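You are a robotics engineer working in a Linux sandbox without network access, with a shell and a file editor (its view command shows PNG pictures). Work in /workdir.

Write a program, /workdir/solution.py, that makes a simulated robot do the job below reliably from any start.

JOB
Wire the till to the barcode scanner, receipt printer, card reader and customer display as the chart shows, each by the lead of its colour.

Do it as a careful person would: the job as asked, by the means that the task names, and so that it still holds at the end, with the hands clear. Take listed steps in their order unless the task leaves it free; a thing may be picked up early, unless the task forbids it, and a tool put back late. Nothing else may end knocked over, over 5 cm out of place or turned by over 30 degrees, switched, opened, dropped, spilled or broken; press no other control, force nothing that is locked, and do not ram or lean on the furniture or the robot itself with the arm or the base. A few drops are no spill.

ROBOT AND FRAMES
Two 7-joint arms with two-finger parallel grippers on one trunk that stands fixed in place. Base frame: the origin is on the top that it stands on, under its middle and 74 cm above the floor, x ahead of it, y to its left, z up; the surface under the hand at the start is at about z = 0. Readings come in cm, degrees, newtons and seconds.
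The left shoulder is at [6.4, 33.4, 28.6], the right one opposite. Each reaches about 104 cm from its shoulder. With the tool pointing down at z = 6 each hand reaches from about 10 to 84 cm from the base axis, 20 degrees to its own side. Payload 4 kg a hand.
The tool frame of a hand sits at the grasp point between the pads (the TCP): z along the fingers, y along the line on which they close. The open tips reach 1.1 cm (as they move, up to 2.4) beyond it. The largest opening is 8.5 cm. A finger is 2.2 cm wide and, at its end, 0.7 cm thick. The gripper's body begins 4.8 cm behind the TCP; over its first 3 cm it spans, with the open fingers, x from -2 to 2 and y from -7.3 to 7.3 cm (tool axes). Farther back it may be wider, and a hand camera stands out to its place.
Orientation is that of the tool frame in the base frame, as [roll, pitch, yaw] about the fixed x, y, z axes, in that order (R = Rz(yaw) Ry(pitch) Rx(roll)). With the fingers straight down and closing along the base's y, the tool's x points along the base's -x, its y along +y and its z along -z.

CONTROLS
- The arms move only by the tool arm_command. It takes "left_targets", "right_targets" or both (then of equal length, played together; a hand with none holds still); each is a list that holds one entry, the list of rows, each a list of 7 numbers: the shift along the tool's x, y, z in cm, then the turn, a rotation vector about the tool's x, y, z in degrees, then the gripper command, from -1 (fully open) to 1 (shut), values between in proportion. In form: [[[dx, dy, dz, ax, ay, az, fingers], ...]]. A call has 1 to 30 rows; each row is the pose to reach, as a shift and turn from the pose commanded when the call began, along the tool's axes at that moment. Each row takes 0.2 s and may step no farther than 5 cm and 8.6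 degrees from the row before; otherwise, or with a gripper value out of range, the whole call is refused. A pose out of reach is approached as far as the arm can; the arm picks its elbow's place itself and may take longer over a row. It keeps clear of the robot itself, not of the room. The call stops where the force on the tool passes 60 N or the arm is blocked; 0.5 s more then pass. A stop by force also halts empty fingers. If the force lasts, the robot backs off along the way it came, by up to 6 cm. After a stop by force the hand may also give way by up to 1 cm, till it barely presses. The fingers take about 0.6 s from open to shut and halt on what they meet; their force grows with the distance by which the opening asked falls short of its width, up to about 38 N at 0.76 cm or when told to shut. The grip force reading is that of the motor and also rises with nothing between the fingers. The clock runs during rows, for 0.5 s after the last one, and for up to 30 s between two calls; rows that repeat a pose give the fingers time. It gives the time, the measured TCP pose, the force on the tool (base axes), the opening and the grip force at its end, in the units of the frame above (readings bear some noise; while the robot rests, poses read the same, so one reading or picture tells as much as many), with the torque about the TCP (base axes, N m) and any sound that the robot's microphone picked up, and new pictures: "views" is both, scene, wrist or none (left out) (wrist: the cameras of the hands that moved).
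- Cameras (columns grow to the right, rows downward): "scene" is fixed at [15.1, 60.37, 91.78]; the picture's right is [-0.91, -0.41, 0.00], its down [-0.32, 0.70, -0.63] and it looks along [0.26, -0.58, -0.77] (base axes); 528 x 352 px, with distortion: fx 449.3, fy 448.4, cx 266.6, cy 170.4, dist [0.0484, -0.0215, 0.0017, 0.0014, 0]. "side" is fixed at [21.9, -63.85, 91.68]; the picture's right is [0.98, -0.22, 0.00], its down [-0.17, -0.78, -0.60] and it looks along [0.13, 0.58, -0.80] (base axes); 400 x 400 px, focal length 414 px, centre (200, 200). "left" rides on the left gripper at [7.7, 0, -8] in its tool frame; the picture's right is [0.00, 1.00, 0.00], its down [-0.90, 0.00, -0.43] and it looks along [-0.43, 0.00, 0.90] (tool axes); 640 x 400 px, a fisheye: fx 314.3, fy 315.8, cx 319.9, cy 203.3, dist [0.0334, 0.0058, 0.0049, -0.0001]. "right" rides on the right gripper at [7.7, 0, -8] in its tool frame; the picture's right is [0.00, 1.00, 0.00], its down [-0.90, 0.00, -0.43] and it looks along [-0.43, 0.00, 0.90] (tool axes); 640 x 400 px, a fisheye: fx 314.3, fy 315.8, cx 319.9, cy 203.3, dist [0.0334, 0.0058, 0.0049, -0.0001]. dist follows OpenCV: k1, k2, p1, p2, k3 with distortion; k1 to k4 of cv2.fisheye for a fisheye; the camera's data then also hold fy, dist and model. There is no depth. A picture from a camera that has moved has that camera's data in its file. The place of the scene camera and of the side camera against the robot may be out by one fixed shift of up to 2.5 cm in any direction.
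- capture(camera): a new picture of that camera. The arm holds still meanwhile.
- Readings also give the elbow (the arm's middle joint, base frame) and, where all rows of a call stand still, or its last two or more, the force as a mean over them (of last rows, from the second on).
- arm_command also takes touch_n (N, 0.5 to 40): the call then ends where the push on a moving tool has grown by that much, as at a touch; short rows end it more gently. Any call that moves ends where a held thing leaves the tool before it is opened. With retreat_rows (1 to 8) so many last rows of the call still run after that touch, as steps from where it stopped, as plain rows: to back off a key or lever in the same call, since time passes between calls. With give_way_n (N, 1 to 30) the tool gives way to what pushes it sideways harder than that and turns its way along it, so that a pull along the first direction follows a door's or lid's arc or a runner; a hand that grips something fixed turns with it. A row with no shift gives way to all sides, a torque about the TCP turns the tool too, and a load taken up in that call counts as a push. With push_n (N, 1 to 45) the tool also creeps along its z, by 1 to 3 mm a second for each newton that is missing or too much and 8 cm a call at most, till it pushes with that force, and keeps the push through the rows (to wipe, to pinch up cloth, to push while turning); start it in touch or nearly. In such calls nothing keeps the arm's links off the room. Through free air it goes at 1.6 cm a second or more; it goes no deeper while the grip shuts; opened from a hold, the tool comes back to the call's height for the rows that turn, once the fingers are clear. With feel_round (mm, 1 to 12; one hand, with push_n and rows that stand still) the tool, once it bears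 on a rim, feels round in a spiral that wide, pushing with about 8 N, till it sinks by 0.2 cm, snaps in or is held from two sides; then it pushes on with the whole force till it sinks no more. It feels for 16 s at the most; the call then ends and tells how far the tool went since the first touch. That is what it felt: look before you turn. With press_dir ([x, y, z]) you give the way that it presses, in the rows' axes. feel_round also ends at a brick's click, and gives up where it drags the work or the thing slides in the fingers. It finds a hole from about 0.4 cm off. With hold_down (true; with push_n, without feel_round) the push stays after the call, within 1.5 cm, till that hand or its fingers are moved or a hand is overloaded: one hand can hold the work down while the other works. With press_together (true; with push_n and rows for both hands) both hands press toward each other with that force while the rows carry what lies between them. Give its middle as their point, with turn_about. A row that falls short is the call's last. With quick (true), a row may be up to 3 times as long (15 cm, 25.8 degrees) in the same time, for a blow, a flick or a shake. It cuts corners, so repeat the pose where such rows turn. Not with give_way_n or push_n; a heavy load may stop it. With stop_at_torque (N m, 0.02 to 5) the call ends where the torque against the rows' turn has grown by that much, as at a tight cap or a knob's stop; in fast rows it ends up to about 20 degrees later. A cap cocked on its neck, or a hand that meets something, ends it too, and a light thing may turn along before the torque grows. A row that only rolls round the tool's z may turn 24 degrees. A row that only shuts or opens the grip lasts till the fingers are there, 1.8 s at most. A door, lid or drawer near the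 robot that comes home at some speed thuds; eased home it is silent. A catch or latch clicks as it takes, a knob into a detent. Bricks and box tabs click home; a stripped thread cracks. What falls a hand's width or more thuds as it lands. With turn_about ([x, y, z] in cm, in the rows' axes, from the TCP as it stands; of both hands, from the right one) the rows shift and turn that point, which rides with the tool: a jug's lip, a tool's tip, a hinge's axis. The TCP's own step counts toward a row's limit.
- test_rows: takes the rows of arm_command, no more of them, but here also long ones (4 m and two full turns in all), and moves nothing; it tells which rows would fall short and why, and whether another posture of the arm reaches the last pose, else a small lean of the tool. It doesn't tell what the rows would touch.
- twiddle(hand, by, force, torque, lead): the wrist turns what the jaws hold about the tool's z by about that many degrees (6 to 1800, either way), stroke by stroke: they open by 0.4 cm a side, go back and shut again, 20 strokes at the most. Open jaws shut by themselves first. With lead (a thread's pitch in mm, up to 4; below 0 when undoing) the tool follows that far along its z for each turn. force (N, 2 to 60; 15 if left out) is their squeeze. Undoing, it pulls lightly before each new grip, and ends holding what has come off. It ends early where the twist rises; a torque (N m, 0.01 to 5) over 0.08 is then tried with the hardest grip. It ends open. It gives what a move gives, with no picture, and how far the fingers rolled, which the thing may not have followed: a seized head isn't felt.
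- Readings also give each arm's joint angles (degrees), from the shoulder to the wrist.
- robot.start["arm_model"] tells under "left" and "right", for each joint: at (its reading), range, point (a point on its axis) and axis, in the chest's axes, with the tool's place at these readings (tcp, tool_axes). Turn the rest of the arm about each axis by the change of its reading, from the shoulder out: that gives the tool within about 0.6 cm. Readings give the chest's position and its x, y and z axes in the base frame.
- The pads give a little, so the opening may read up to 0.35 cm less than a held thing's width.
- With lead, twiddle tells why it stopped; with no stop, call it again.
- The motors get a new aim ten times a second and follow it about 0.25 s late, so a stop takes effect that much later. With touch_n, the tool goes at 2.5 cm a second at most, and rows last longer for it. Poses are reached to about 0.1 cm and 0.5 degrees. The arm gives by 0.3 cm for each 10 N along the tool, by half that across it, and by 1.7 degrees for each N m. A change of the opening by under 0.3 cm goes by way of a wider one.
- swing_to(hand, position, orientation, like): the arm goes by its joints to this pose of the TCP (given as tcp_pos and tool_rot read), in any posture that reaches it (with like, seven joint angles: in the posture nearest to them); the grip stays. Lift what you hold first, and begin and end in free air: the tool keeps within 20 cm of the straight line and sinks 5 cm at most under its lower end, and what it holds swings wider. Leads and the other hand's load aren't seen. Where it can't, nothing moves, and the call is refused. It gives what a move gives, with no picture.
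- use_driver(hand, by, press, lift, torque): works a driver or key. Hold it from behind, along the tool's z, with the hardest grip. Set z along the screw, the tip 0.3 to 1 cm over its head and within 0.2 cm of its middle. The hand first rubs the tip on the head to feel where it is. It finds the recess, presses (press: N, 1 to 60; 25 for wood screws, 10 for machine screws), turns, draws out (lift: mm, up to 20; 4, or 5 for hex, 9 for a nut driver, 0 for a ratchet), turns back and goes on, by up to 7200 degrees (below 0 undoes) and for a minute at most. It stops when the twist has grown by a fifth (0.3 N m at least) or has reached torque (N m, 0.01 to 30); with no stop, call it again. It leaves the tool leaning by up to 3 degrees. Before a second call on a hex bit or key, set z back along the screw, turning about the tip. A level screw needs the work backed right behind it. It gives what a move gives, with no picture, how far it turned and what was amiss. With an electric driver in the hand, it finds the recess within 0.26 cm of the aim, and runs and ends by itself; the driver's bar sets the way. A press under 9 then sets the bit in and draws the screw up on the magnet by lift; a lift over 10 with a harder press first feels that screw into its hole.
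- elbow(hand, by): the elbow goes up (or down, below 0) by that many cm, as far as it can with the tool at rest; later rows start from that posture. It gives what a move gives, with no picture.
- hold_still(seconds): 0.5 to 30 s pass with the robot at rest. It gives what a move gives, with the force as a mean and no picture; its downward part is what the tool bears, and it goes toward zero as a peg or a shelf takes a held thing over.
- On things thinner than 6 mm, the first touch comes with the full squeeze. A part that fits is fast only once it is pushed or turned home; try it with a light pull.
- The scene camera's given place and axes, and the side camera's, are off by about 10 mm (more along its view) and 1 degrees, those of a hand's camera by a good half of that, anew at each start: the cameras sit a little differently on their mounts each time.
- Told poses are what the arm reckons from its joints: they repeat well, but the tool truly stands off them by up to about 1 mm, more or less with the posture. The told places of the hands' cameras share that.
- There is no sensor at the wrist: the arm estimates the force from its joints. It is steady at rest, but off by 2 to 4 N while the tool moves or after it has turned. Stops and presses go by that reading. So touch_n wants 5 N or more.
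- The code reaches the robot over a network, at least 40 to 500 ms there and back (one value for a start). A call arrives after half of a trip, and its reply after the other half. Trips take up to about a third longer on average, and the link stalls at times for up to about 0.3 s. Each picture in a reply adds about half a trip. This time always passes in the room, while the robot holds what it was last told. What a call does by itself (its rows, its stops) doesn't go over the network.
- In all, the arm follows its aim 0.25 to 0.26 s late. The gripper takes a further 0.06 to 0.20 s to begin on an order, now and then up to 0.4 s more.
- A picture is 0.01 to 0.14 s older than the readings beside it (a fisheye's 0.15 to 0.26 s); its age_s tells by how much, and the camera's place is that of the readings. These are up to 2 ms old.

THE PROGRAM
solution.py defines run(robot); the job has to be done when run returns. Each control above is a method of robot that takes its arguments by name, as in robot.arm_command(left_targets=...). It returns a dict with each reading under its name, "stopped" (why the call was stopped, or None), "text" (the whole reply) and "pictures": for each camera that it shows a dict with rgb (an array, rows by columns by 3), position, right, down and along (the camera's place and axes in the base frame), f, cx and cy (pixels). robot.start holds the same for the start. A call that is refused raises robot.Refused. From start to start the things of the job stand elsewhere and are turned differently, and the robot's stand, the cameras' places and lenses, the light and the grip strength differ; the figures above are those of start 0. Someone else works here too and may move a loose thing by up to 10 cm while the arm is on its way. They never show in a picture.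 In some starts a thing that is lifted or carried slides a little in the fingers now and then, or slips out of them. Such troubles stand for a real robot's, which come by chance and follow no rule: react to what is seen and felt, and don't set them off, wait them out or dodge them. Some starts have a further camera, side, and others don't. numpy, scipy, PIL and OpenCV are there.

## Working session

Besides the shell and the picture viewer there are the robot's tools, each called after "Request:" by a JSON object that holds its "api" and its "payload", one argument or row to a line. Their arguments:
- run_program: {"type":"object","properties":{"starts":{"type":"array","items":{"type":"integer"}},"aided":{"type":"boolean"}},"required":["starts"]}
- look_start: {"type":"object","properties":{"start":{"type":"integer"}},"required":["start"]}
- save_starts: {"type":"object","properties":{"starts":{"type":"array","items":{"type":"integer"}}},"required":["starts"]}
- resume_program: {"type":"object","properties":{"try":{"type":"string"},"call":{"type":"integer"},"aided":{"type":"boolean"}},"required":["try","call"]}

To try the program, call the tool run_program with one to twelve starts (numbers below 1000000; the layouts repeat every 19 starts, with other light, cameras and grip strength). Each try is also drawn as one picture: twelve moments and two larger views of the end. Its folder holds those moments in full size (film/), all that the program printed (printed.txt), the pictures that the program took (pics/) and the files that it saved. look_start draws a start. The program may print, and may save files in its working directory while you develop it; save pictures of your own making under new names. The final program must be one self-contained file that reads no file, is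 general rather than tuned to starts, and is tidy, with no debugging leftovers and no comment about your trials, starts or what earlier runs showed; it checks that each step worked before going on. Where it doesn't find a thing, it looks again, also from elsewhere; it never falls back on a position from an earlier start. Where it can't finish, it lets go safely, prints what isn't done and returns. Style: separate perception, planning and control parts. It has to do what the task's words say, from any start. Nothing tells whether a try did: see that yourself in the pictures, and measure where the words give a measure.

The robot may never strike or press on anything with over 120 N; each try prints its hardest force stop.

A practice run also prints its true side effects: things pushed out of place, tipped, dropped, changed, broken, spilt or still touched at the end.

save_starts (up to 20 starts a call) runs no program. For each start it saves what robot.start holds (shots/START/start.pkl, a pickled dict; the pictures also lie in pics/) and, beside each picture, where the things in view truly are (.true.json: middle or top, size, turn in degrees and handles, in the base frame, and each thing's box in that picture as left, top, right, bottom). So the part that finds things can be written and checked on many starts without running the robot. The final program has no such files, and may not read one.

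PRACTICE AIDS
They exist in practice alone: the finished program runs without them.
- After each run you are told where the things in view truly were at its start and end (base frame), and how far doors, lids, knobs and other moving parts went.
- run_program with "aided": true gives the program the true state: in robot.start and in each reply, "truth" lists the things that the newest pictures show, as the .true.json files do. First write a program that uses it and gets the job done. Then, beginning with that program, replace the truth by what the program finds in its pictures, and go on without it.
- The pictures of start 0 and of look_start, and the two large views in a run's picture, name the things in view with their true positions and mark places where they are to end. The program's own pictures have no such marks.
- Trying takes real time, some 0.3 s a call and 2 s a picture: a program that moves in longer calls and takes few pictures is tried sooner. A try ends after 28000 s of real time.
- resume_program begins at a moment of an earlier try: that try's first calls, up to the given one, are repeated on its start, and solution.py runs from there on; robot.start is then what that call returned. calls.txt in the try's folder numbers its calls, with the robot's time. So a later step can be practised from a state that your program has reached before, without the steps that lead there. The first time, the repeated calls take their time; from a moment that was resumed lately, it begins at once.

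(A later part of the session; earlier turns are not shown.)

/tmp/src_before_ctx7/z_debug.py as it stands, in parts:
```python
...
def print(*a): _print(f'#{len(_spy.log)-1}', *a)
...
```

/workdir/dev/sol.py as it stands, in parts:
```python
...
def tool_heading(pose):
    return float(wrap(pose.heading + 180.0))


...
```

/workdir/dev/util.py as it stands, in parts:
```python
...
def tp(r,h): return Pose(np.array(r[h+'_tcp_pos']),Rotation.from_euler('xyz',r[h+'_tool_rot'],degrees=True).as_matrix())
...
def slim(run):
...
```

```bash
cd /workdir; cat src/c_sockets.py src/e_bench.py
```

```text
# ======================================================================================
# Perception: sockets and their labels
# ======================================================================================

TINTS = {"red": (0.98, -0.2), "yellow": (0.16, -0.99), "blue": (-0.43, 0.9), "green": (-0.78, -0.62)}


@dataclass(eq=False)
class Socket:
    """A socket: the middle of its hole, and the heading along which a plug goes in."""
    p: np.ndarray
    heading: float
    shape: Shape
    error: float = np.inf       # how unsure the place is
    tint: np.ndarray = None     # the chroma of the band under the socket against the body's
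    views: list = field(default_factory=list, repr=False)

    @property
    def stripe(self):
        """The colour under a device's socket; the till's have none."""
        strength, colour = max((self.tint @ TINTS[c], c) for c in COLOURS if SHAPES[c] == self.shape)
        return colour if strength > 0.22 else None

    def face(self, u, v):
        """Points of the front, u to the right of the hole and v above it."""
        return self.p - np.asarray(u)[..., None] * leftward(self.heading) + np.asarray(v)[..., None] * UP


def face_hits(view, rays, p, heading):
    """Where rays meet the upright plane through p: to the right of p and above it."""
    normal = ahead(heading)
    hits = view.pose.p - p + rays * ((p - view.pose.p) @ normal / np.maximum(rays @ normal, 1e-3))[:, None]
    return -hits @ leftward(heading), hits[:, 2]


def face_pattern(shape, u, v, soft):
    """How much of each point is plate, hole and stripe, with the edges softened as in a picture."""
    def box(width, height, middle=0.0):
        return ((ndtr((u + width / 2) / soft[0]) - ndtr((u - width / 2) / soft[0]))
                * (ndtr((v - middle + height / 2) / soft[1]) - ndtr((v - middle - height / 2) / soft[1])))

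    if shape.round:
        r = np.hypot(u, v) + 1e-6
        hole = ndtr((shape.hole[0] / 2 - r) / (np.hypot(soft[0] * u, soft[1] * v) / r + 1e-6))
    else:
        hole = box(*shape.hole)
    return box(*PLATE), hole, box(*STRIPE)


class FacePatch:
    """The pixels of one view round a socket, to be explained by the socket's pattern."""

    def __init__(self, view, socket, us, vs, usable):
        uv = view.project(socket.face(*grid(np.linspace(*us, 5), np.linspace(*vs, 5)).T))
        size = np.array(view.rgb.shape[1::-1])
        low, high = np.clip(uv.min(0), 0, size).astype(int), np.clip(uv.max(0) + 1, 0, size).astype(int)
        pixels = grid(np.arange(low[0], high[0]), np.arange(low[1], high[1]))
        rays = view.rays(pixels)
        u, v = face_hits(view, rays, socket.p, socket.heading)
        inside = (u > us[0]) & (u < us[1]) & (v > vs[0]) & (v < vs[1])
        keep = inside & (usable[pixels[:, 1], pixels[:, 0]] > 0.99)
        self.view, self.rays, self.u, self.v = view, rays[keep], u[keep], v[keep]
        self.rgb = view.rgb[pixels[keep, 1], pixels[keep, 0]].astype(float)
        self.share = keep.sum() / max(inside.sum(), 1)
        per_cm = view.project(socket.face([0.1, 0.0], [0.0, 0.1])) - view.project(socket.p)
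        self.soft = 0.1 / np.linalg.norm(per_cm, axis=1)
        self.weight = np.ones(len(self.rays))

    def explain(self, p, heading, shape):
        """The best colours of body, plate, hole and stripe, and what they leave unexplained."""
        plate, hole, stripe = face_pattern(shape, *face_hits(self.view, self.rays, p, heading), self.soft)
        body, plate = 1.0 - plate - stripe, plate - hole
        basis = np.column_stack([body, plate, hole, stripe, body * self.u, body * self.v,
                                 plate * self.u, plate * self.v, plate * self.u ** 2 / 3])
        weighted = basis * self.weight[:, None]
        colours = np.linalg.solve(weighted.T @ basis + 1e-3 * np.eye(basis.shape[1]), weighted.T @ self.rgb)
        return colours[:4], self.rgb - basis @ colours

    def misfit(self, p, heading, shape):
        return self.explain(p, heading, shape)[1].mean(axis=1) * np.sqrt(self.weight)

    def reweigh(self, p, heading, shape):
        size = np.linalg.norm(self.explain(p, heading, shape)[1], axis=1)
        self.weight = 1.0 / (1.0 + (size / (3.5 * np.median(size) + 1.0)) ** 2)

    def contrast(self, p, heading, shape):
        """How much darker than the plate the hole is: as a ratio, and against the unexplained rest."""
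        colours, rest = self.explain(p, heading, shape)
        plate, hole = colours[1].mean(), colours[2].mean()
        near = (np.abs(self.u) < 1.9) & (np.abs(self.v) < 1.4)
        noise = np.sqrt(np.average(rest.mean(axis=1) ** 2, weights=self.weight * near + 1e-9))
        return hole / max(plate, 1.0), (plate - hole) / max(noise, 1.0)


def fit_face(patches, socket, spread, rounds=2):
    """The socket moved to fit the patches; spread says how far it may be off (x, y, z, heading)."""
    def placed(step):
        return socket.p + step[:3], socket.heading + step[3], socket.shape

    def misfit(step):
        return np.concatenate([patch.misfit(*placed(step)) / 12.0 for patch in patches] + [step / spread])

    step = np.zeros(4)
    for _ in range(rounds):
        for patch in patches:
            patch.reweigh(*placed(step))
        step = least_squares(misfit, step, x_scale=[0.1, 0.1, 0.1, 3.0], method="lm", max_nfev=40,
                             ftol=1e-3, xtol=1e-3).x
    return replace(socket, p=placed(step)[0], heading=float(placed(step)[1]))


def measure_socket(view, guess):
    """The socket near a guess, with its type and stripe; None if the view shows none there."""
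    socket = guess
    for attempt in range(2):
        patch = FacePatch(view, socket, (-2.1, 2.1), (-2.4, 1.42), view.free)
        if patch.share < 0.7 or len(patch.rays) < 120:
            return None
        shape = guess.shape if guess.views else min(
            (FLAT, BLOCK, BARREL), key=lambda s: np.abs(patch.misfit(socket.p, socket.heading, s)).sum())
        socket = replace(socket, p=np.r_[socket.p[:2], SOCKET_HEIGHT], shape=shape)
        socket = fit_face([patch], socket, np.array([2.0, 2.0, 0.03, 30.0]))
        ratio, clarity = patch.contrast(socket.p, socket.heading, shape)
        if ratio > 0.72 or clarity < (4.5, 6.5)[attempt] or np.linalg.norm(socket.p - guess.p) > 1.2:
            return None
    body, plate, _, stripe = np.maximum(patch.explain(socket.p, socket.heading, shape)[0], 0.0)
    logs = np.log((stripe + 8.0) / (body + 8.0))
    error = 0.3 * np.hypot(*patch.soft) / patch.share ** 2 * (1.0 + 10.0 / clarity)
    socket = replace(socket, error=error, tint=logs[[0, 2]] - logs[1], views=[view])
    return socket if socket.stripe or body.mean() < 0.75 * plate.mean() else None


def socket_guesses(view, count=24):
    """Dark spots on grey that look most like a socket when taken to be at the sockets' height."""
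    pitch = 0.12
    plane = view.plane(SOCKET_HEIGHT, 45.0, pitch)
    uv = view.project(plane)
    light = remap(view.light, uv)
    spot = blur(light, 0.6 / pitch) - blur(light, 0.2 / pitch)
    peaks = (spot == ndimage.maximum_filter(spot, 11)) & (spot > 0.05) & (remap(view.free, uv) > 0.99)
    spots = plane[peaks]
    grey = np.linalg.norm(view.sample(blur(view.chroma, 3.0), spots) + view.camera.desk, axis=1) < 0.3
    spots = spots[grey & (np.linalg.norm(spots - view.pose.p, axis=1) < 55.0)]
    if not len(spots):
        return []
    u, v = grid(np.arange(-2.0, 2.01, 0.25), np.arange(-2.25, 1.41, 0.2)).T
    bearing = np.degrees(np.arctan2(*(spots - view.pose.p)[:, 1::-1].T))
    best = [(-1.0, None)] * len(spots)
    for skew in np.arange(-63.0, 64.0, 9.0):
        headings = np.radians(bearing + skew)
        right = np.column_stack([np.sin(headings), -np.cos(headings), np.zeros(len(spots))])
        rgb = view.sample(view.rgb, spots[:, None] + u[:, None] * right[:, None] + v[:, None] * UP)
        for shape in (FLAT, BLOCK, BARREL):
            plate, hole, stripe = face_pattern(shape, u, v, (0.13, 0.2))
            basis = np.column_stack([1.0 - plate - stripe, plate - hole, hole, stripe, u, v])
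            colours = np.linalg.pinv(basis) @ rgb
            rest = (rgb - basis @ colours).mean(axis=2).std(axis=1)
            score = (colours[:, 1] - colours[:, 2]).mean(axis=1) / (rest + 2.0)
            best = [(s, Socket(p, b + skew, shape)) if s > old[0] else old
                    for s, p, b, old in zip(score, spots, bearing, best)]
    return [guess for score, guess in sorted(best, key=lambda b: -b[0])[:count] if score > 2.5]


def find_sockets(view):
    found = []
    for guess in socket_guesses(view):
        if all(np.linalg.norm(guess.p - s.p) > 3.5 for s in found):
            socket = measure_socket(view, guess)
            if socket is not None and socket.error < 0.3:
                found.append(socket)
    return found


def measure_between_fingers(view, socket, held):
    """The socket's place from what shows of it above a held plug; None if its hole isn't there."""
    usable = view.free * (view.any_colour < 0.5)
    for part in plug_parts(held.shape):
        outline = cv2.convexHull(np.round(view.project(held.pose.carry(part * 1.04))).astype(np.int32))
        cv2.fillConvexPoly(usable, outline, 0.0)
    usable = cv2.erode(usable, np.ones((3, 3)))
    patch = FacePatch(view, socket, (-1.3, 1.3), (-0.9, 1.15), usable)
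    if len(patch.rays) < 150:
        return None
    starts = (replace(socket, p=socket.p + x * ahead(socket.heading) + y * leftward(socket.heading))
              for x, y in grid(*[np.arange(-0.45, 0.46, 0.15)] * 2))
    start = min(starts, key=lambda s: np.sum(patch.misfit(s.p, s.heading, s.shape) ** 2))
    fitted = fit_face([patch], start, np.array([0.5, 0.5, 0.001, 0.01]))
    ratio, clarity = patch.contrast(fitted.p, fitted.heading, fitted.shape)
    return fitted if ratio < 0.75 and clarity > 4.0 else None


def label_of(socket):
    """The strokes of the word over a socket as an upright little picture, from the best view of it."""
    u, v = np.meshgrid(np.arange(-2.8, 2.81, 0.06), np.arange(2.8, 1.34, -0.06))
    points = socket.face(u, v)

    def worth(view):
        per_cm = view.project(socket.face([0.1, 0.0], [2.0, 2.1])) - view.project(socket.face(0.0, 2.0))
        return abs(np.linalg.det(per_cm)) * view.sees(points).mean() ** 4

    view = max(socket.views, key=worth)
    word, seen = view.sample(view.light, points), view.sees(points)
    word = np.where(seen, word - np.median(word[seen] if seen.any() else word), 0.0)
    light_on_dark = blur(word * np.sign(np.sum(word[6:-6] ** 3)), 1.5)
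    return light_on_dark - ndimage.gaussian_filter1d(light_on_dark, 6.0, axis=1)


def likeness(a, b):
    """How alike two words' pictures are, from -1 to 1, allowing for a small shift."""
    return float(cv2.matchTemplate(a[:, 9:-9], b[3:-3, 14:-14], cv2.TM_CCOEFF_NORMED).max())

# ======================================================================================
# Perception: what is known of the desk
# ======================================================================================

def seated_pose(socket, short=0.0):
    """The pose of a plug that is home in the socket, or short of it by so much."""
    return level_pose(socket.p - (socket.shape.length / 2 + short) * ahead(socket.heading), socket.heading)


def combined(old, new):
    """Two measurements of one socket as one."""
    best, other = sorted((old, new), key=lambda s: s.error)
    share = best.error ** 2 / (best.error ** 2 + other.error ** 2)
    return replace(best, p=best.p + share * (other.p - best.p), views=old.views + new.views,
                   heading=best.heading + share * float(wrap(other.heading - best.heading)),
                   tint=np.average([old.tint, new.tint], axis=0, weights=[len(old.views), len(new.views)]))


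class Bench:
    """The sockets and plugs seen so far, and which socket each end of each lead belongs in."""

    def __init__(self):
        self.sockets = []       # all that were seen, before they are told apart
        self.ports = {}         # (colour, TILL or DEVICE) -> Socket
        self.filled = set()     # the ports that hold their plug
        self.plugs = []         # the loose plugs
        self.missed = []        # the plugs that a close look didn't confirm
        self.tried = []         # where the fingers have shifted or missed a plug

    def note_sockets(self, view):
        for socket in find_sockets(view):
            twins = [s for s in self.sockets if np.linalg.norm(s.p - socket.p) < 2.5]
            self.sockets = [s for s in self.sockets if s not in twins] + [reduce(combined, twins, socket)]

    def stands_alone(self, socket):
        return all(other is socket or np.linalg.norm(other.p - socket.p) > 7.5 for other in self.sockets)

    def till_sockets(self):
        """The sockets that stand close together on one front, with that front's heading."""
        close = [s for s in self.sockets if not self.stands_alone(s)]

        def row_of(socket):
            places = seated_pose(socket).local([s.p for s in close]) - (socket.shape.length / 2, 0.0, 0.0)
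            return [s for s, (x, y, _) in zip(close, places) if abs(x) < 0.8 + 0.06 * abs(y) and abs(y) < 21.0]

        row = max(map(row_of, close), key=len, default=[])
        if len(row) < len(COLOURS):
            return row
        row = sorted(row, key=lambda s: s.error)[:len(COLOURS)]
        points = np.array([s.p for s in row])
        normal = np.linalg.svd(points[:, :2] - points[:, :2].mean(axis=0))[2][1]
        normal *= np.sign(normal @ ahead(row[0].heading)[:2])
        return [replace(s, heading=float(np.degrees(np.arctan2(normal[1], normal[0])))) for s in row]

    def device_socket(self, colour):
        matching = (s for s in self.sockets if s.stripe == colour)
        return min(matching, key=lambda s: (not self.stands_alone(s), s.error), default=None)

    def row(self):
        """The till's sockets and then the devices' own, once all eight are found; before that, none."""
        till, devices = self.till_sockets(), [self.device_socket(colour) for colour in COLOURS]
        if None in devices or Counter(s.shape for s in till) != Counter(SHAPES.values()):
            return []
        return till + devices if min(np.linalg.norm(t.p - d.p) for t, d in product(till, devices)) > 2.5 else []

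    def lookalikes(self):
        """The sockets that only their labels tell apart, from right to left."""
        row = self.row()
        return sorted((s for s in row if sum(other.shape == s.shape for other in row) > 2), key=lambda s: s.p[1])

    def work_out_wiring(self, margin):
        """Pairs each device with the till's socket that bears the same word. False if not by that margin."""
        row = self.row()
        till, devices, words = row[:len(COLOURS)], row[len(COLOURS):], {s: label_of(s) for s in row}
        ranking = sorted(((sum(likeness(words[t], words[d]) for t, d in zip(order, devices)), order)
                          for order in permutations(till)
                          if all(t.shape == d.shape for t, d in zip(order, devices))), key=lambda r: -r[0])
        print("wiring", [round(r[0], 2) for r in ranking])
        if not row or ranking[0][0] - ranking[1][0] < margin:
            return False
        for colour, socket, device in zip(COLOURS, ranking[0][1], devices):
            self.ports[colour, TILL], self.ports[colour, DEVICE] = socket, device
        self.plugs = [plug for plug in self.plugs if self.before_row(plug.pose.p, plug.view)]
        return True

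    def open_ports(self, colour=None):
        return [port for port in self.ports if port not in self.filled and colour in (None, port[0])]

    def refresh(self, port, view):
        """Measures a port's socket anew. False if it isn't seen about where it was; a moved device is followed."""
        old = self.ports[port]

        def matches(socket):
            return (socket.shape == old.shape and np.linalg.norm(socket.p - old.p) < 2.5
                    or (socket.stripe, DEVICE) == port)

        seen = measure_socket(view, old) or next(filter(matches, find_sockets(view)), None)
        if seen is None:
            return False
        moved = np.linalg.norm(seen.p - old.p)
        self.ports[port] = combined(old, seen) if moved < 0.4 else seen
        if port[1] == TILL and moved < 0.8:
            self.ports[port] = replace(self.ports[port], heading=old.heading)
        return moved < 2.5

    def blocks(self, with_plugs):
        """Boxes on the desk that cover the appliances and the seated plugs: (frame, half sizes)."""
        for (colour, end), socket in self.ports.items():
            width, setback, height = TILL_OUTLINE if end == TILL else DEVICE_OUTLINES[colour]
            frame = level_pose(socket.p * (1, 1, 0) + DEPTH * ahead(socket.heading), socket.heading)
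            yield frame, (DEPTH, width / 2, FRONT_HEIGHT)
            yield frame, (DEPTH - setback, width / 2, height)
            if with_plugs and (colour, end) in self.filled:
                shape = socket.shape
                yield frame, (DEPTH + shape.length + BOOT[0] + 0.5, shape.width / 2, SOCKET_HEIGHT + shape.height / 2)

    def clearance(self, points, with_plugs=True):
        """The least distance of the points from the appliances and the seated plugs; negative inside."""
        least = np.inf
        for frame, half in self.blocks(with_plugs):
            beyond = np.abs(frame.local(points)) - half
            least = min(least, np.min(np.linalg.norm(np.maximum(beyond, 0.0), axis=-1)
                                      + np.minimum(beyond.max(axis=-1), 0.0)))
        return least

    def before_row(self, point, view=None):
        """Whether a point lies on the robot's side of the appliances' backs, in none and seen through none of them."""
        if not self.ports:
            return True
        till = self.ports[COLOURS[0], TILL]
        return ((point - till.p) @ ahead(till.heading) < 10.0 and self.clearance(point[None], False) > 0.0
                and (view is None or self.clearance(np.linspace(point, view.pose.p, 30), False) > -1.0))

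    def within_lead(self, colour, point):
        """Whether a lead's loose plug can be taken to the point without pulling at its other one."""
        return all(np.linalg.norm(point - self.ports[port].p) < LEAD_REACH for port in self.filled if port[0] == colour)

    def note_plugs(self, view, lenient=False):
        """Takes in the loose plugs that the view shows, and forgets those that it should have shown.

        A doubtful outline counts only where a plug was before, or when lenient.
        """
        for colour in COLOURS:
            known = [plug for plug in self.plugs if plug.colour == colour]
            seats = [seated_pose(self.ports[port]) for port in self.filled if port[0] == colour]
            fits, kept = find_plugs(view, colour), []
            sure = [plug for plug in fits if plug.score > SURE]
            hidden = [plug for plug in known if not shows(view, plug)]
            doubtful = [plug for plug in fits if SURE >= plug.score > DOUBTFUL
                        and (lenient or any(overlapping(plug, old) for old in known))]
            for plug in sure + hidden + doubtful:
                if (self.before_row(plug.pose.p, plug.view) and not any(overlapping(plug, other) for other in kept)
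                        and (plug in hidden or not any(in_line(view, plug.pose.p, seat) for seat in seats))):
                    kept.append(plug)
            limit = 2 - len(seats) if self.ports else None
            self.plugs = [plug for plug in self.plugs if plug.colour != colour] + kept[:limit]

    def suppose_plug(self, views, colour):
        """Notes a plug that can't be made out: at the spot where its cable most plainly comes to an end."""
        spots = [(spot, view) for view in views for spot in cable_spots(view, colour) if self.before_row(spot.p, view)]
        points = np.array([spot.p for spot, _ in spots])
        seats = [self.ports[port].p for port in self.filled if port[0] == colour]

        def doubt(spot):
            x, y, _ = spot.local(points).T
            along = (np.abs(y) < np.abs(x)) & (np.abs(x) < 6.0)
            return (np.sum(along & (x > 0.5)) / (1.0 + np.sum(along & (x < 0.0))) + 1.0 / (1.0 + np.sum(along & (x < 0.0)))
                    + 9.0 * any(np.linalg.norm(spot.p - p) < 9.0 for p in seats) + 0.3 * self.misses(colour, spot.p))

        if spots:
            spot, view = min(spots, key=lambda s: doubt(s[0]))
            self.plugs.append(Plug(colour, spot.nudged([1.5, 0, SHAPES[colour].height / 2, 0, 0, 0]), view=view))

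    def misses(self, colour, point):
        """How often a plug of this colour was expected near this place and then not made out."""
        return sum(plug.colour == colour and np.linalg.norm(plug.pose.p - point) < 4.0 for plug in self.missed)

    def buried(self, plug):
        """Whether a plug that a close look didn't confirm is likely to lie there under other leads."""
        misses, alone = self.misses(plug.colour, plug.pose.p), all(other.colour != plug.colour for other in self.plugs)
        return misses > 2 or alone and (plug.score == 0.0 or misses > 1)

    def forget(self, plug):
        self.plugs = [other for other in self.plugs if not (other.colour == plug.colour and overlapping(other, plug))]

    def tries(self, point):
        """How often the fingers have worked at this place without getting a plug ready."""
        return sum(np.linalg.norm((point - tried)[:2]) < 0.8 for tried in self.tried)


def shows(view, plug):
    """Whether the view has the plug's place in plain sight."""
    corners = plug.pose.carry(np.concatenate(plug_parts(plug.shape)))
    return view.distance(plug.pose.p) < 36.0 and view.sees(corners).all()


def in_line(view, point, seat):
    """Whether a point lies on the camera's line of sight to a plug at the seat."""
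    rays = seat.carry(grid(np.arange(-2.4, 1.5, 0.6), [0.0], [0.0])) - view.pose.p
    return np.min(np.linalg.norm(np.cross(point - view.pose.p, rays), axis=1) / np.linalg.norm(rays, axis=1)) < 1.5


def seating_gap(view, socket, colour):
    """How far the plug stands out of its socket; None if the view shows no plug there."""
    seat = seated_pose(socket)
    plug = fit_plug([view], Plug(colour, seat), (0.8, 0.5, 0.03, 0.0, 1.0, 3.0))
    return -seat.local(plug.pose.p)[0] if plug.score > DOUBTFUL else None
```

```bash
cd /workdir; cat runs/015_start41/printed.txt | cut -c1-220 | head -150; cat dev/moved.py dev/pics.py dev/util.py dev/resume.py
```

```text
#9 survey view [37.  7. 12.] 8 True
#18 survey view [37. 19. 12.] 8 True
#22 survey view [34. 33. 12.] 8 True
#32 survey view [37. 46. 12.] 8 True
#32 wiring [3.69, 2.19]
#32 ('red', 'till') [42.75  6.99  2.8 ] -0.1 0.05
#32 ('red', 'device') [42.88 45.84  2.77] 0.0 0.05
#32 ('yellow', 'till') [42.81 18.61  2.79] -0.1 0.05
#32 ('yellow', 'device') [40.25 32.72  2.79] 3.0 0.04
#32 ('blue', 'till') [42.74 12.85  2.81] -0.1 0.05
#32 ('blue', 'device') [ 40.65 -11.27   2.77] -6.5 0.06
#32 ('green', 'till') [42.78  1.22  2.78] -0.1 0.05
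#32 ('green', 'device') [ 40.76 -25.13   2.79] -3.0 0.08
#32 ('blue', 'device') [30.6 31.6  0.7] -80 0.96 ('right', 6.5)
#45   grip [-0.7  0.  -0. ] 3.2 0.07 width 1.6
#51   sight True [ 40.65 -11.27   2.77] -6.5 [ 40.65 -11.33   2.78] -6.8
#54   slip [0.08 0.77] 1.6
#54   line up [ 0.1  -0.06 -0.    0.    0.    0.  ]
#57   push {'push_n': 20.0} [ 1.52 -0.05  0.02 -0.2   0.3   0.11] [-5.1, 1.9, 2.1] 
      #58 arm_command snap None
#58   push {'push_n': 20.0} [ 1.78 -0.1   0.04 -0.4   0.9   0.31] [-19.3, 2.3, 7.2] snap
#62   check ('blue', 'device') 0.0
#62 ('blue', 'till') [35.5 32.3  0.7] -82 0.97 ('right', 7.6)
#65   stale [(array([37.1, 34. ,  0.7]), 44, 0.96)]
#65 ('blue', 'till') [37.1 34.   0.7] 44 0.96 ('left', 3.6)
#75   rake 0.41 [36.4 32.4  2.6] [31.6 32.1  2.6] right 0.96
      #86 arm_command None stopped in row 6 (right hand): the force on the tool changed by as much as was asked; the commanded pose now lies on the row's line, as far along as the tool got
#89 ('blue', 'till') [33.6 33.9  0.7] 44 0.96 ('left', 3.4)
#97   stale [(array([36.9, 33.9,  0.7]), 55, 0.97)]
#97 ('blue', 'till') [36.9 33.9  0.7] 55 0.97 ('left', 1.6)
#99   shift 0.2 [35.2 31.6  2.4] [32.8 28.5  2.4] left 0.96
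#103   grip [-2.9  0.  -3. ] 1.6 0.24 width 0.66
#109 ('blue', 'till') [35.5 29.4  0.7] 20 0.72 ('left', 2.6)
#112   stale [(array([35. , 30.4,  0.7]), 48, 0.97)]
#112 ('blue', 'till') [35.  30.4  0.7] 48 0.97 ('left', 2.1)
#119   grip [-0.4 -0.   0. ] 3.2 0.0 width 1.6
#123   sight True [42.74 12.85  2.81] -0.1 [42.76 12.86  2.81] -0.1
#126   slip [0.14 0.03] 1.6
#126   line up [ 0.08 -0.05 -0.    0.    0.   -0.  ]
      #129 arm_command snap None
#129   push {'push_n': 20.0} [ 0.01  0.04  0.    0.3   1.4  -0.31] [-19.9, -1.2, 4.6] snap
#133   check ('blue', 'till') -0.11
#133 ('yellow', 'device') [35.6 -1.7  0.6] 87 0.93 ('left', 7.1)
#140   grip [-0.4  0.   0. ] 3.3 0.0 width 1.72
#145   sight True [40.25 32.72  2.79] 3.0 [40.25 32.75  2.79] 3.1
#148   slip [ 0.07 -0.36] 1.72
#148   line up [ 0.06  0.02 -0.    0.    0.   -0.  ]
      #151 arm_command snap None
#151   push {'push_n': 20.0} [-0.08  0.04  0.04  0.2   1.2   0.03] [-19.7, -2.6, 6.0] snap
#155   check ('yellow', 'device') 0.08
#155 ('yellow', 'till') [40.6  1.6  0.6] -1 0.89 ('right', 2.7)
#167   grip [-0.3  0.   0. ] 3.3 0.0 width 1.68
#171   sight True [42.81 18.61  2.79] -0.1 [42.85 18.58  2.8 ] -0.1
#174   slip [-0.03  0.17] 1.68
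#174   line up [ 0.12 -0.01 -0.    0.    0.    0.  ]
      #177 arm_command snap None
#177   push {'push_n': 20.0} [-0.08  0.09  0.02 -0.6   1.3   0.3 ] [-19.6, -3.6, 4.8] snap
#181   check ('yellow', 'till') -0.07
#181 ('red', 'till') [29.2  6.6  0.6] 78 0.94 ('left', 4.7)
#195   grip [-0.3 -0.   0. ] 3.3 0.0 width 1.68
#199   sight True [42.75  6.99  2.8 ] -0.1 [42.76  7.03  2.8 ] -0.1
#202   slip [0.02 0.99] 1.68
#202   line up [ 0.1   0.07 -0.    0.    0.   -0.  ]
      #205 arm_command snap None
#205   push {'push_n': 20.0} [-0.02  0.    0.01  0.2   0.9  -0.41] [-20.8, 0.6, 8.0] snap
#209   check ('red', 'till') -0.02
#209 ('red', 'device') [24.3  6.8  0.6] 81 0.93 ('left', 8.9)
#216   grip [-1.3  0.  -0. ] 3.3 0.05 width 1.72
#223   sight True [42.88 45.84  2.77] 0.0 [42.88 45.89  2.78] 0.2
#226   slip [0.04 0.83] 1.68
#226   line up [ 0.06  0.05 -0.    0.    0.    0.  ]
      #229 arm_command snap None
#229   push {'push_n': 20.0} [ 0.11  0.03 -0.05  0.1   1.5  -0.19] [-19.7, 1.9, 6.8] snap
#233   check ('red', 'device') 0.11
#233 ('green', 'till') [35.5 15.4  0.6] -112 0.93 ('right', 4.6)
#244   grip [-0.3  0.  -0. ] 2.8 0.0 width 1.21
#248   sight True [42.78  1.22  2.78] -0.1 [42.81  1.19  2.79] -0.1
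#251   slip [0.12 2.03] 1.21
#251   line up [ 0.15 -0.03 -0.    0.    0.    0.  ]
      #254 arm_command snap None
#254   push {'push_n': 20.0} [ 0.12  0.02 -0.06 -0.6   1.7   0.3 ] [-19.7, -1.4, 7.3] snap
#258   check ('green', 'till') -0.15
#258 ('green', 'device') [30.  26.6  0.6] -124 0.93 ('right', 6.9)
#265   grip [-0.3  0.   0. ] 2.8 0.0 width 1.17
#271   sight True [ 40.76 -25.13   2.79] -3.0 [ 40.81 -25.14   2.79] -3.6
#274   slip [0.17 1.05] 1.17
#274   line up [ 0.05  0.04 -0.    0.    0.    0.  ]
      #277 arm_command snap None
#277   push {'push_n': 20.0} [ 1.69 -0.05 -0.05 -0.    0.4   0.  ] [-4.2, 0.5, -1.2] snap
#281   check ('green', 'device') 0.13
#283   check ('blue', 'device') -0.02
#283   check ('green', 'device') 0.14
#285   check ('blue', 'till') -0.21
#285   check ('yellow', 'till') 0.02
#285   check ('green', 'till') -0.14
#287   check ('red', 'till') -0.13
#294   check ('yellow', 'device') None
#296   check ('yellow', 'device') None
#300   check ('yellow', 'device') None
#300   check ('red', 'device') 0.09
#300 Not done: the yellow lead isn't seen to be home in the device
wall 853 cpu 76 sim 760.2 calls 301 pics 62
import pickle,glob,numpy as np,sys
for f in sorted(sum([glob.glob(f'runs/{a}*/slim.pkl') for a in sys.argv[1:]],[])):
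    L=pickle.load(open(f,'rb')); first={}; last={}
    for r in L:
        for t in r.get('truth') or []:
            if 'plug' in t['name'] or 'lead' in t['name']: continue
            first.setdefault(t['name'],t); last[t['name']]=t
    print(f[5:16],'; '.join(f"{n.split()[-1]} {np.linalg.norm(np.subtract(last[n]['centre'],first[n]['centre'])):.1f}/{last[n].get('yaw',0)-first[n].get('yaw',0):.0f}" for n in first if np.linalg.norm(np.subtract(last[n]['centre'],first[n]['centre']))>0.15))
from util import *
# pics.py run cols scale calls...
L=slim(sys.argv[1]); cols=int(sys.argv[2]); sc=float(sys.argv[3]); ims=[]
ids=[int(a) for a in sys.argv[4:] if '-' not in a]+[i for a in sys.argv[4:] if '-' in a for i in range(int(a.split('-')[0]),min(len(L),int(a.split('-')[1])+1))]
for i in sorted(ids):
    for h,p in L[i]['pictures'].items():
        if not os.path.exists(p['file']): continue
        im=cv2.imread(p['file'])
        if h in HANDS: im=im[::-1,::-1]
        im=cv2.resize((255*(im/255)**.8).astype(np.uint8),(int(640*sc),int(400*sc)),interpolation=cv2.INTER_CUBIC if sc>1 else cv2.INTER_AREA)
        cv2.putText(im,f'#{i} {h}',(5,18),0,0.6,(0,255,255),2); ims.append(im)
montage(ims,cols)
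import sys,pickle,time; sys.path[:0]=['dev']
from sol import *
def tp(r,h): return Pose(np.array(r[h+'_tcp_pos']),Rotation.from_euler('xyz',r[h+'_tool_rot'],degrees=True).as_matrix())
def views(L,h,cam=None):
    R=[r for r in L if r.get('pictures') and h in r['pictures']]
    cam=cam or calibrate_camera([(r['pictures'][h],tp(r,h)) for r in R if r[h+'_width']>8.4][:6])
    V=[View(r['pictures'][h],cam,r[h+'_width']) for r in R]
    for v,r in zip(V,R): v.reply=r
    return V
def load(run): return pickle.load(open(f'runs/{run}/log.pkl','rb'))
NM={FLAT:'F',BLOCK:'B',BARREL:'O'}
def overlay(v,pl,sc=6,r=42):
    c=np.round(v.project(pl.pose.p)).astype(int); r=int(3.3*314/v.distance(pl.pose.p)); sc=400/(2*r)
    M=np.array([[-sc,0,200+sc*c[0]],[0,-sc,200+sc*c[1]]])
    im=cv2.warpAffine((255*(v.rgb[...,::-1]/255)**.8).astype(np.uint8),M,(400,400),flags=cv2.INTER_CUBIC)
    for part in plug_parts(pl.shape):
        uv=v.project(pl.pose.carry(part))@M[:,:2].T+M[:,2]
        cv2.polylines(im,[cv2.convexHull((uv*16).astype(np.int32))],True,(255,0,255),1,cv2.LINE_AA,4)
    return im
def montage(ims,cols,out='/tmp/a.png'):
    ims=list(ims)
    while len(ims)%cols: ims.append(np.zeros_like(ims[0]))
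    cv2.imwrite(out,np.vstack([np.hstack(ims[i:i+cols]) for i in range(0,len(ims),cols)]))
import glob,os
def slim(run):
    n,_,s=str(run).partition("s"); d=glob.glob(f"runs/{int(n):03d}_start{s or chr(42)}")[0]
    L=pickle.load(open(d+'/slim.pkl','rb')); files=sorted(glob.glob(d+'/pics/*.png'))
    files=[f for f in files if not os.path.basename(f).startswith('000_')]
    for i,r in enumerate(L):
        for h,p in r['pictures'].items():
            f=f'{d}/pics/000_{h}.png' if i==0 else files.pop(0)
            assert h in os.path.basename(f),(f,h,i)
            p['file']=f
    return L
def rgbify(L):
    for r in L:
        for p in r['pictures'].values():
            if os.path.exists(p['file']): p['rgb']=cv2.imread(p['file'])[...,::-1].copy()
    return L
def allviews(run):
    L=rgbify(slim(run)); V={}
    for h in HANDS:
        R=[(i,r) for i,r in enumerate(L) if h in r['pictures'] and 'rgb' in r['pictures'][h]]
        if len(R)<2: continue
        cam=calibrate_camera([(r['pictures'][h],tp(r,h)) for i,r in R if r[h+'_width']>8.4][:3])
        for i,r in R:
            v=View(r['pictures'][h],cam,r[h+'_width']); v.reply=r; v.hand=h; V[i]=v
    return L,dict(sorted(V.items()))
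from util import *
from tplan import bench_for
from tdet import true_plugs
# resume.py run call [extra.py]: solution.py that begins with the state of that run at that call
L,V=allviews(sys.argv[1]); n=int(sys.argv[2]); b=Bench()
for i,v in V.items():
    if i>0 and not b.ports: b.note_sockets(v); b.row() and b.work_out_wiring(0.4)
filled=set()
for r in L[:n+1]:
    for c,p,t in true_plugs(r):
        if abs(p[2]-2.8)<0.15 and abs(t['tilt']-90)<3 and min(np.linalg.norm(p-r[h+'_tcp_pos']) for h in HANDS)>5:
            port=min([(c,TILL),(c,DEVICE)],key=lambda q:np.linalg.norm(b.ports[q].p-p)); s=b.ports[port]
            if np.linalg.norm(s.p-p)<3.5:
                filled.add(port)
                if port[1]==DEVICE: b.ports[port]=replace(s,p=np.r_[p[:2]+(1.3-(s.shape.tip-1.1)/2)*ahead(s.heading)[:2],2.8])
cams={}
for v in V.values():
    c=v.camera; pic={k:v.reply['pictures'][v.hand][k] for k in('f','fy','cx','cy','dist')}
    cams[v.hand]=({k:np.array(x).tolist() for k,x in pic.items()},(c.told.p.tolist(),c.told.R.tolist()),(c.true.p.tolist(),c.true.R.tolist()),c.desk.tolist())
S=dict(cams=cams,ports={k:(s.p.tolist(),float(s.heading)) for k,s in b.ports.items()},filled=sorted(filled)); print(S['filled'])
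open('/tmp/state.py','w').write(f'\n_STATE = {S!r}\n')
```

```bash
cd /workdir; cat > dev/devtrack.py <<'E'
from util import *
# devtrack.py run : when appliances moved
L=slim(sys.argv[1]); last={}
for i,r in enumerate(L):
    for t in r.get('truth') or []:
        if 'plug' in t['name'] or 'lead' in t['name']: continue
        c=np.array(t['centre']); y=t.get('yaw',0)
        if t['name'] not in last or np.linalg.norm(c-last[t['name']][0])>0.2 or abs(y-last[t['name']][1])>1.5:
            print(i,t['name'],c.round(1),round(y,1), 'prev seen', last.get(t['name'],(0,0,None))[2]); last[t['name']]=(c,y,i)
        else: last[t['name']]=(*last[t['name']][:2],i)
E
python dev/devtrack.py 15s41; python dev/pics.py 15s41 3 0.8 155 233 234-275 294
```

```text
0 card reader [ 47.3 -12.    4. ] -97.0 prev seen None
0 till [49.5 10.   9.7] -90.0 prev seen None
0 customer display [ 47.5 -25.4   7.3] -94.0 prev seen None
0 receipt printer [46.9 33.2  4.7] -87.0 prev seen None
1 barcode scanner [49.5 46.   6.6] -90.0 prev seen None
11 wiring chart [69.  50.  13.3] -89.0 prev seen None
57 card reader [ 49.1 -12.3   4. ] -97.0 prev seen 56
268 receipt printer [45.5 30.5  4.7] -65.0 prev seen 267
273 till roll [ 71.  -40.    3.3] -65.0 prev seen None
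277 customer display [ 49.1 -25.5   7.3] -93.0 prev seen 276
```

View /tmp/a.png

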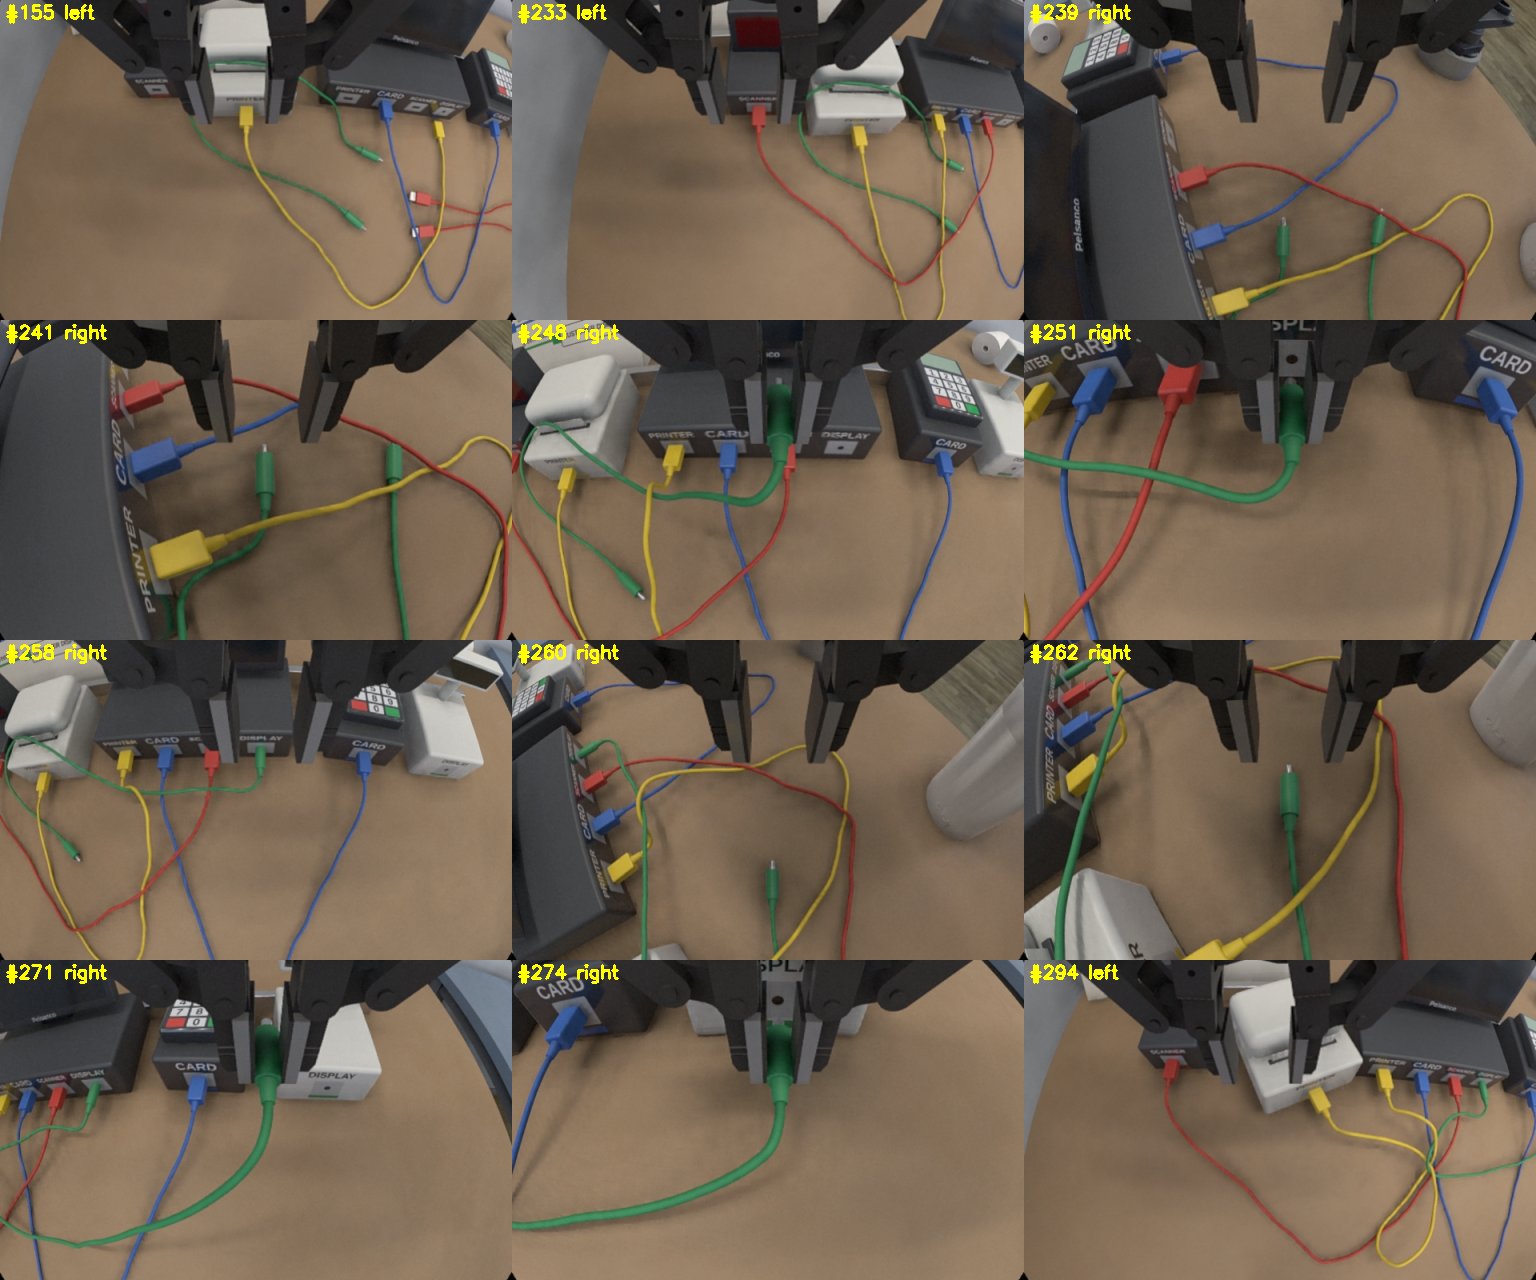

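```bash
cd /workdir; cat > dev/calls.py <<'E'
from util import *
# calls.py run a b
L=slim(sys.argv[1])
for i in range(int(sys.argv[2]),min(len(L),int(sys.argv[3])+1)):
    r=L[i]; n,kw=r['call']; h=kw.get('hand') or ('left' if 'left_targets' in kw else 'right')
    o={k:v for k,v in kw.items() if k in('touch_n','push_n','views','feel_round') and v!='none'}
    print(i,f"{r['time']:.1f}",n[:5],h[0],len(kw.get(h+'_targets',[[]])[0]),np.round(r[h+'_tcp_pos'],1),round(tool_heading(tp(r,h))),'w',r[h+'_width'],'F',r[h+'_contact_force'],o or '',r.get('heard') or '',(r['stopped'] or '')[:60])
E
python dev/calls.py 15s41 262 278; python dev/pics.py 15s41 2 1.2 0 
```

```text
262 672.2 arm_c r 2 [30.4 26.9  8.5] -124 w 2.85 F [-1.2, -1.7, -4.1] {'views': 'wrist'}  
263 674.2 arm_c r 3 [30.4 26.8  5.8] -124 w 2.85 F [-1.8, -1.3, -3.9]   
264 676.9 arm_c r 9 [30.4 26.8  2.6] -124 w 2.85 F [-0.7, 0.1, 0.9] {'touch_n': 10.0}  
265 678.5 arm_c r 1 [30.4 26.9  2.6] -124 w 1.17 F [0.2, 0.8, 1.2]   
266 679.8 arm_c r 2 [30.3 26.9  3.8] -124 w 1.17 F [0.7, -0.3, -1.4]   
267 681.7 arm_c r 5 [30.2 26.9 12. ] -124 w 1.17 F [0.3, 0.8, -0.6]   
268 685.6 swing r 0 [31.8  9.  14.4] -76 w 1.17 F [0.0, 0.3, 1.3]   
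269 689.9 swing r 0 [33.4 -8.8 16.8] -27 w 1.17 F [1.1, 1.3, 3.7]   
270 692.9 swing r 0 [ 34.2 -17.7  18. ] -3 w 1.17 F [1.0, 2.3, 3.5]   
271 694.2 arm_c r 2 [ 34.2 -17.7  18. ] -3 w 1.17 F [1.2, 2.4, 3.4] {'views': 'wrist'}  
272 696.2 arm_c r 4 [ 35.6 -24.8  10.7] -3 w 1.17 F [1.7, 1.7, 4.0]   
273 699.9 arm_c r 9 [ 36.7 -24.8   4.8] -4 w 1.17 F [0.3, 0.7, 1.3] {'touch_n': 15.0}  
274 701.2 arm_c r 2 [ 36.7 -24.8   4.8] -4 w 1.17 F [0.1, 0.5, 1.3] {'views': 'wrist'}  
275 703.5 arm_c r 5 [ 37.9 -24.8   4.9] -4 w 1.17 F [-1.0, 0.1, 1.3]   
276 705.5 arm_c r 5 [ 38.4 -25.    4.9] -4 w 1.17 F [-1.4, 0.6, 1.0]   
277 708.0 arm_c r 8 [ 40.9 -25.2   4.8] -4 w 1.17 F [-4.2, 0.5, -1.2] {'push_n': 20.0} snap 
278 709.4 arm_c r 1 [ 41.1 -25.2   4.9] -4 w 2.38 F [0.3, 0.4, -0.1]   
```

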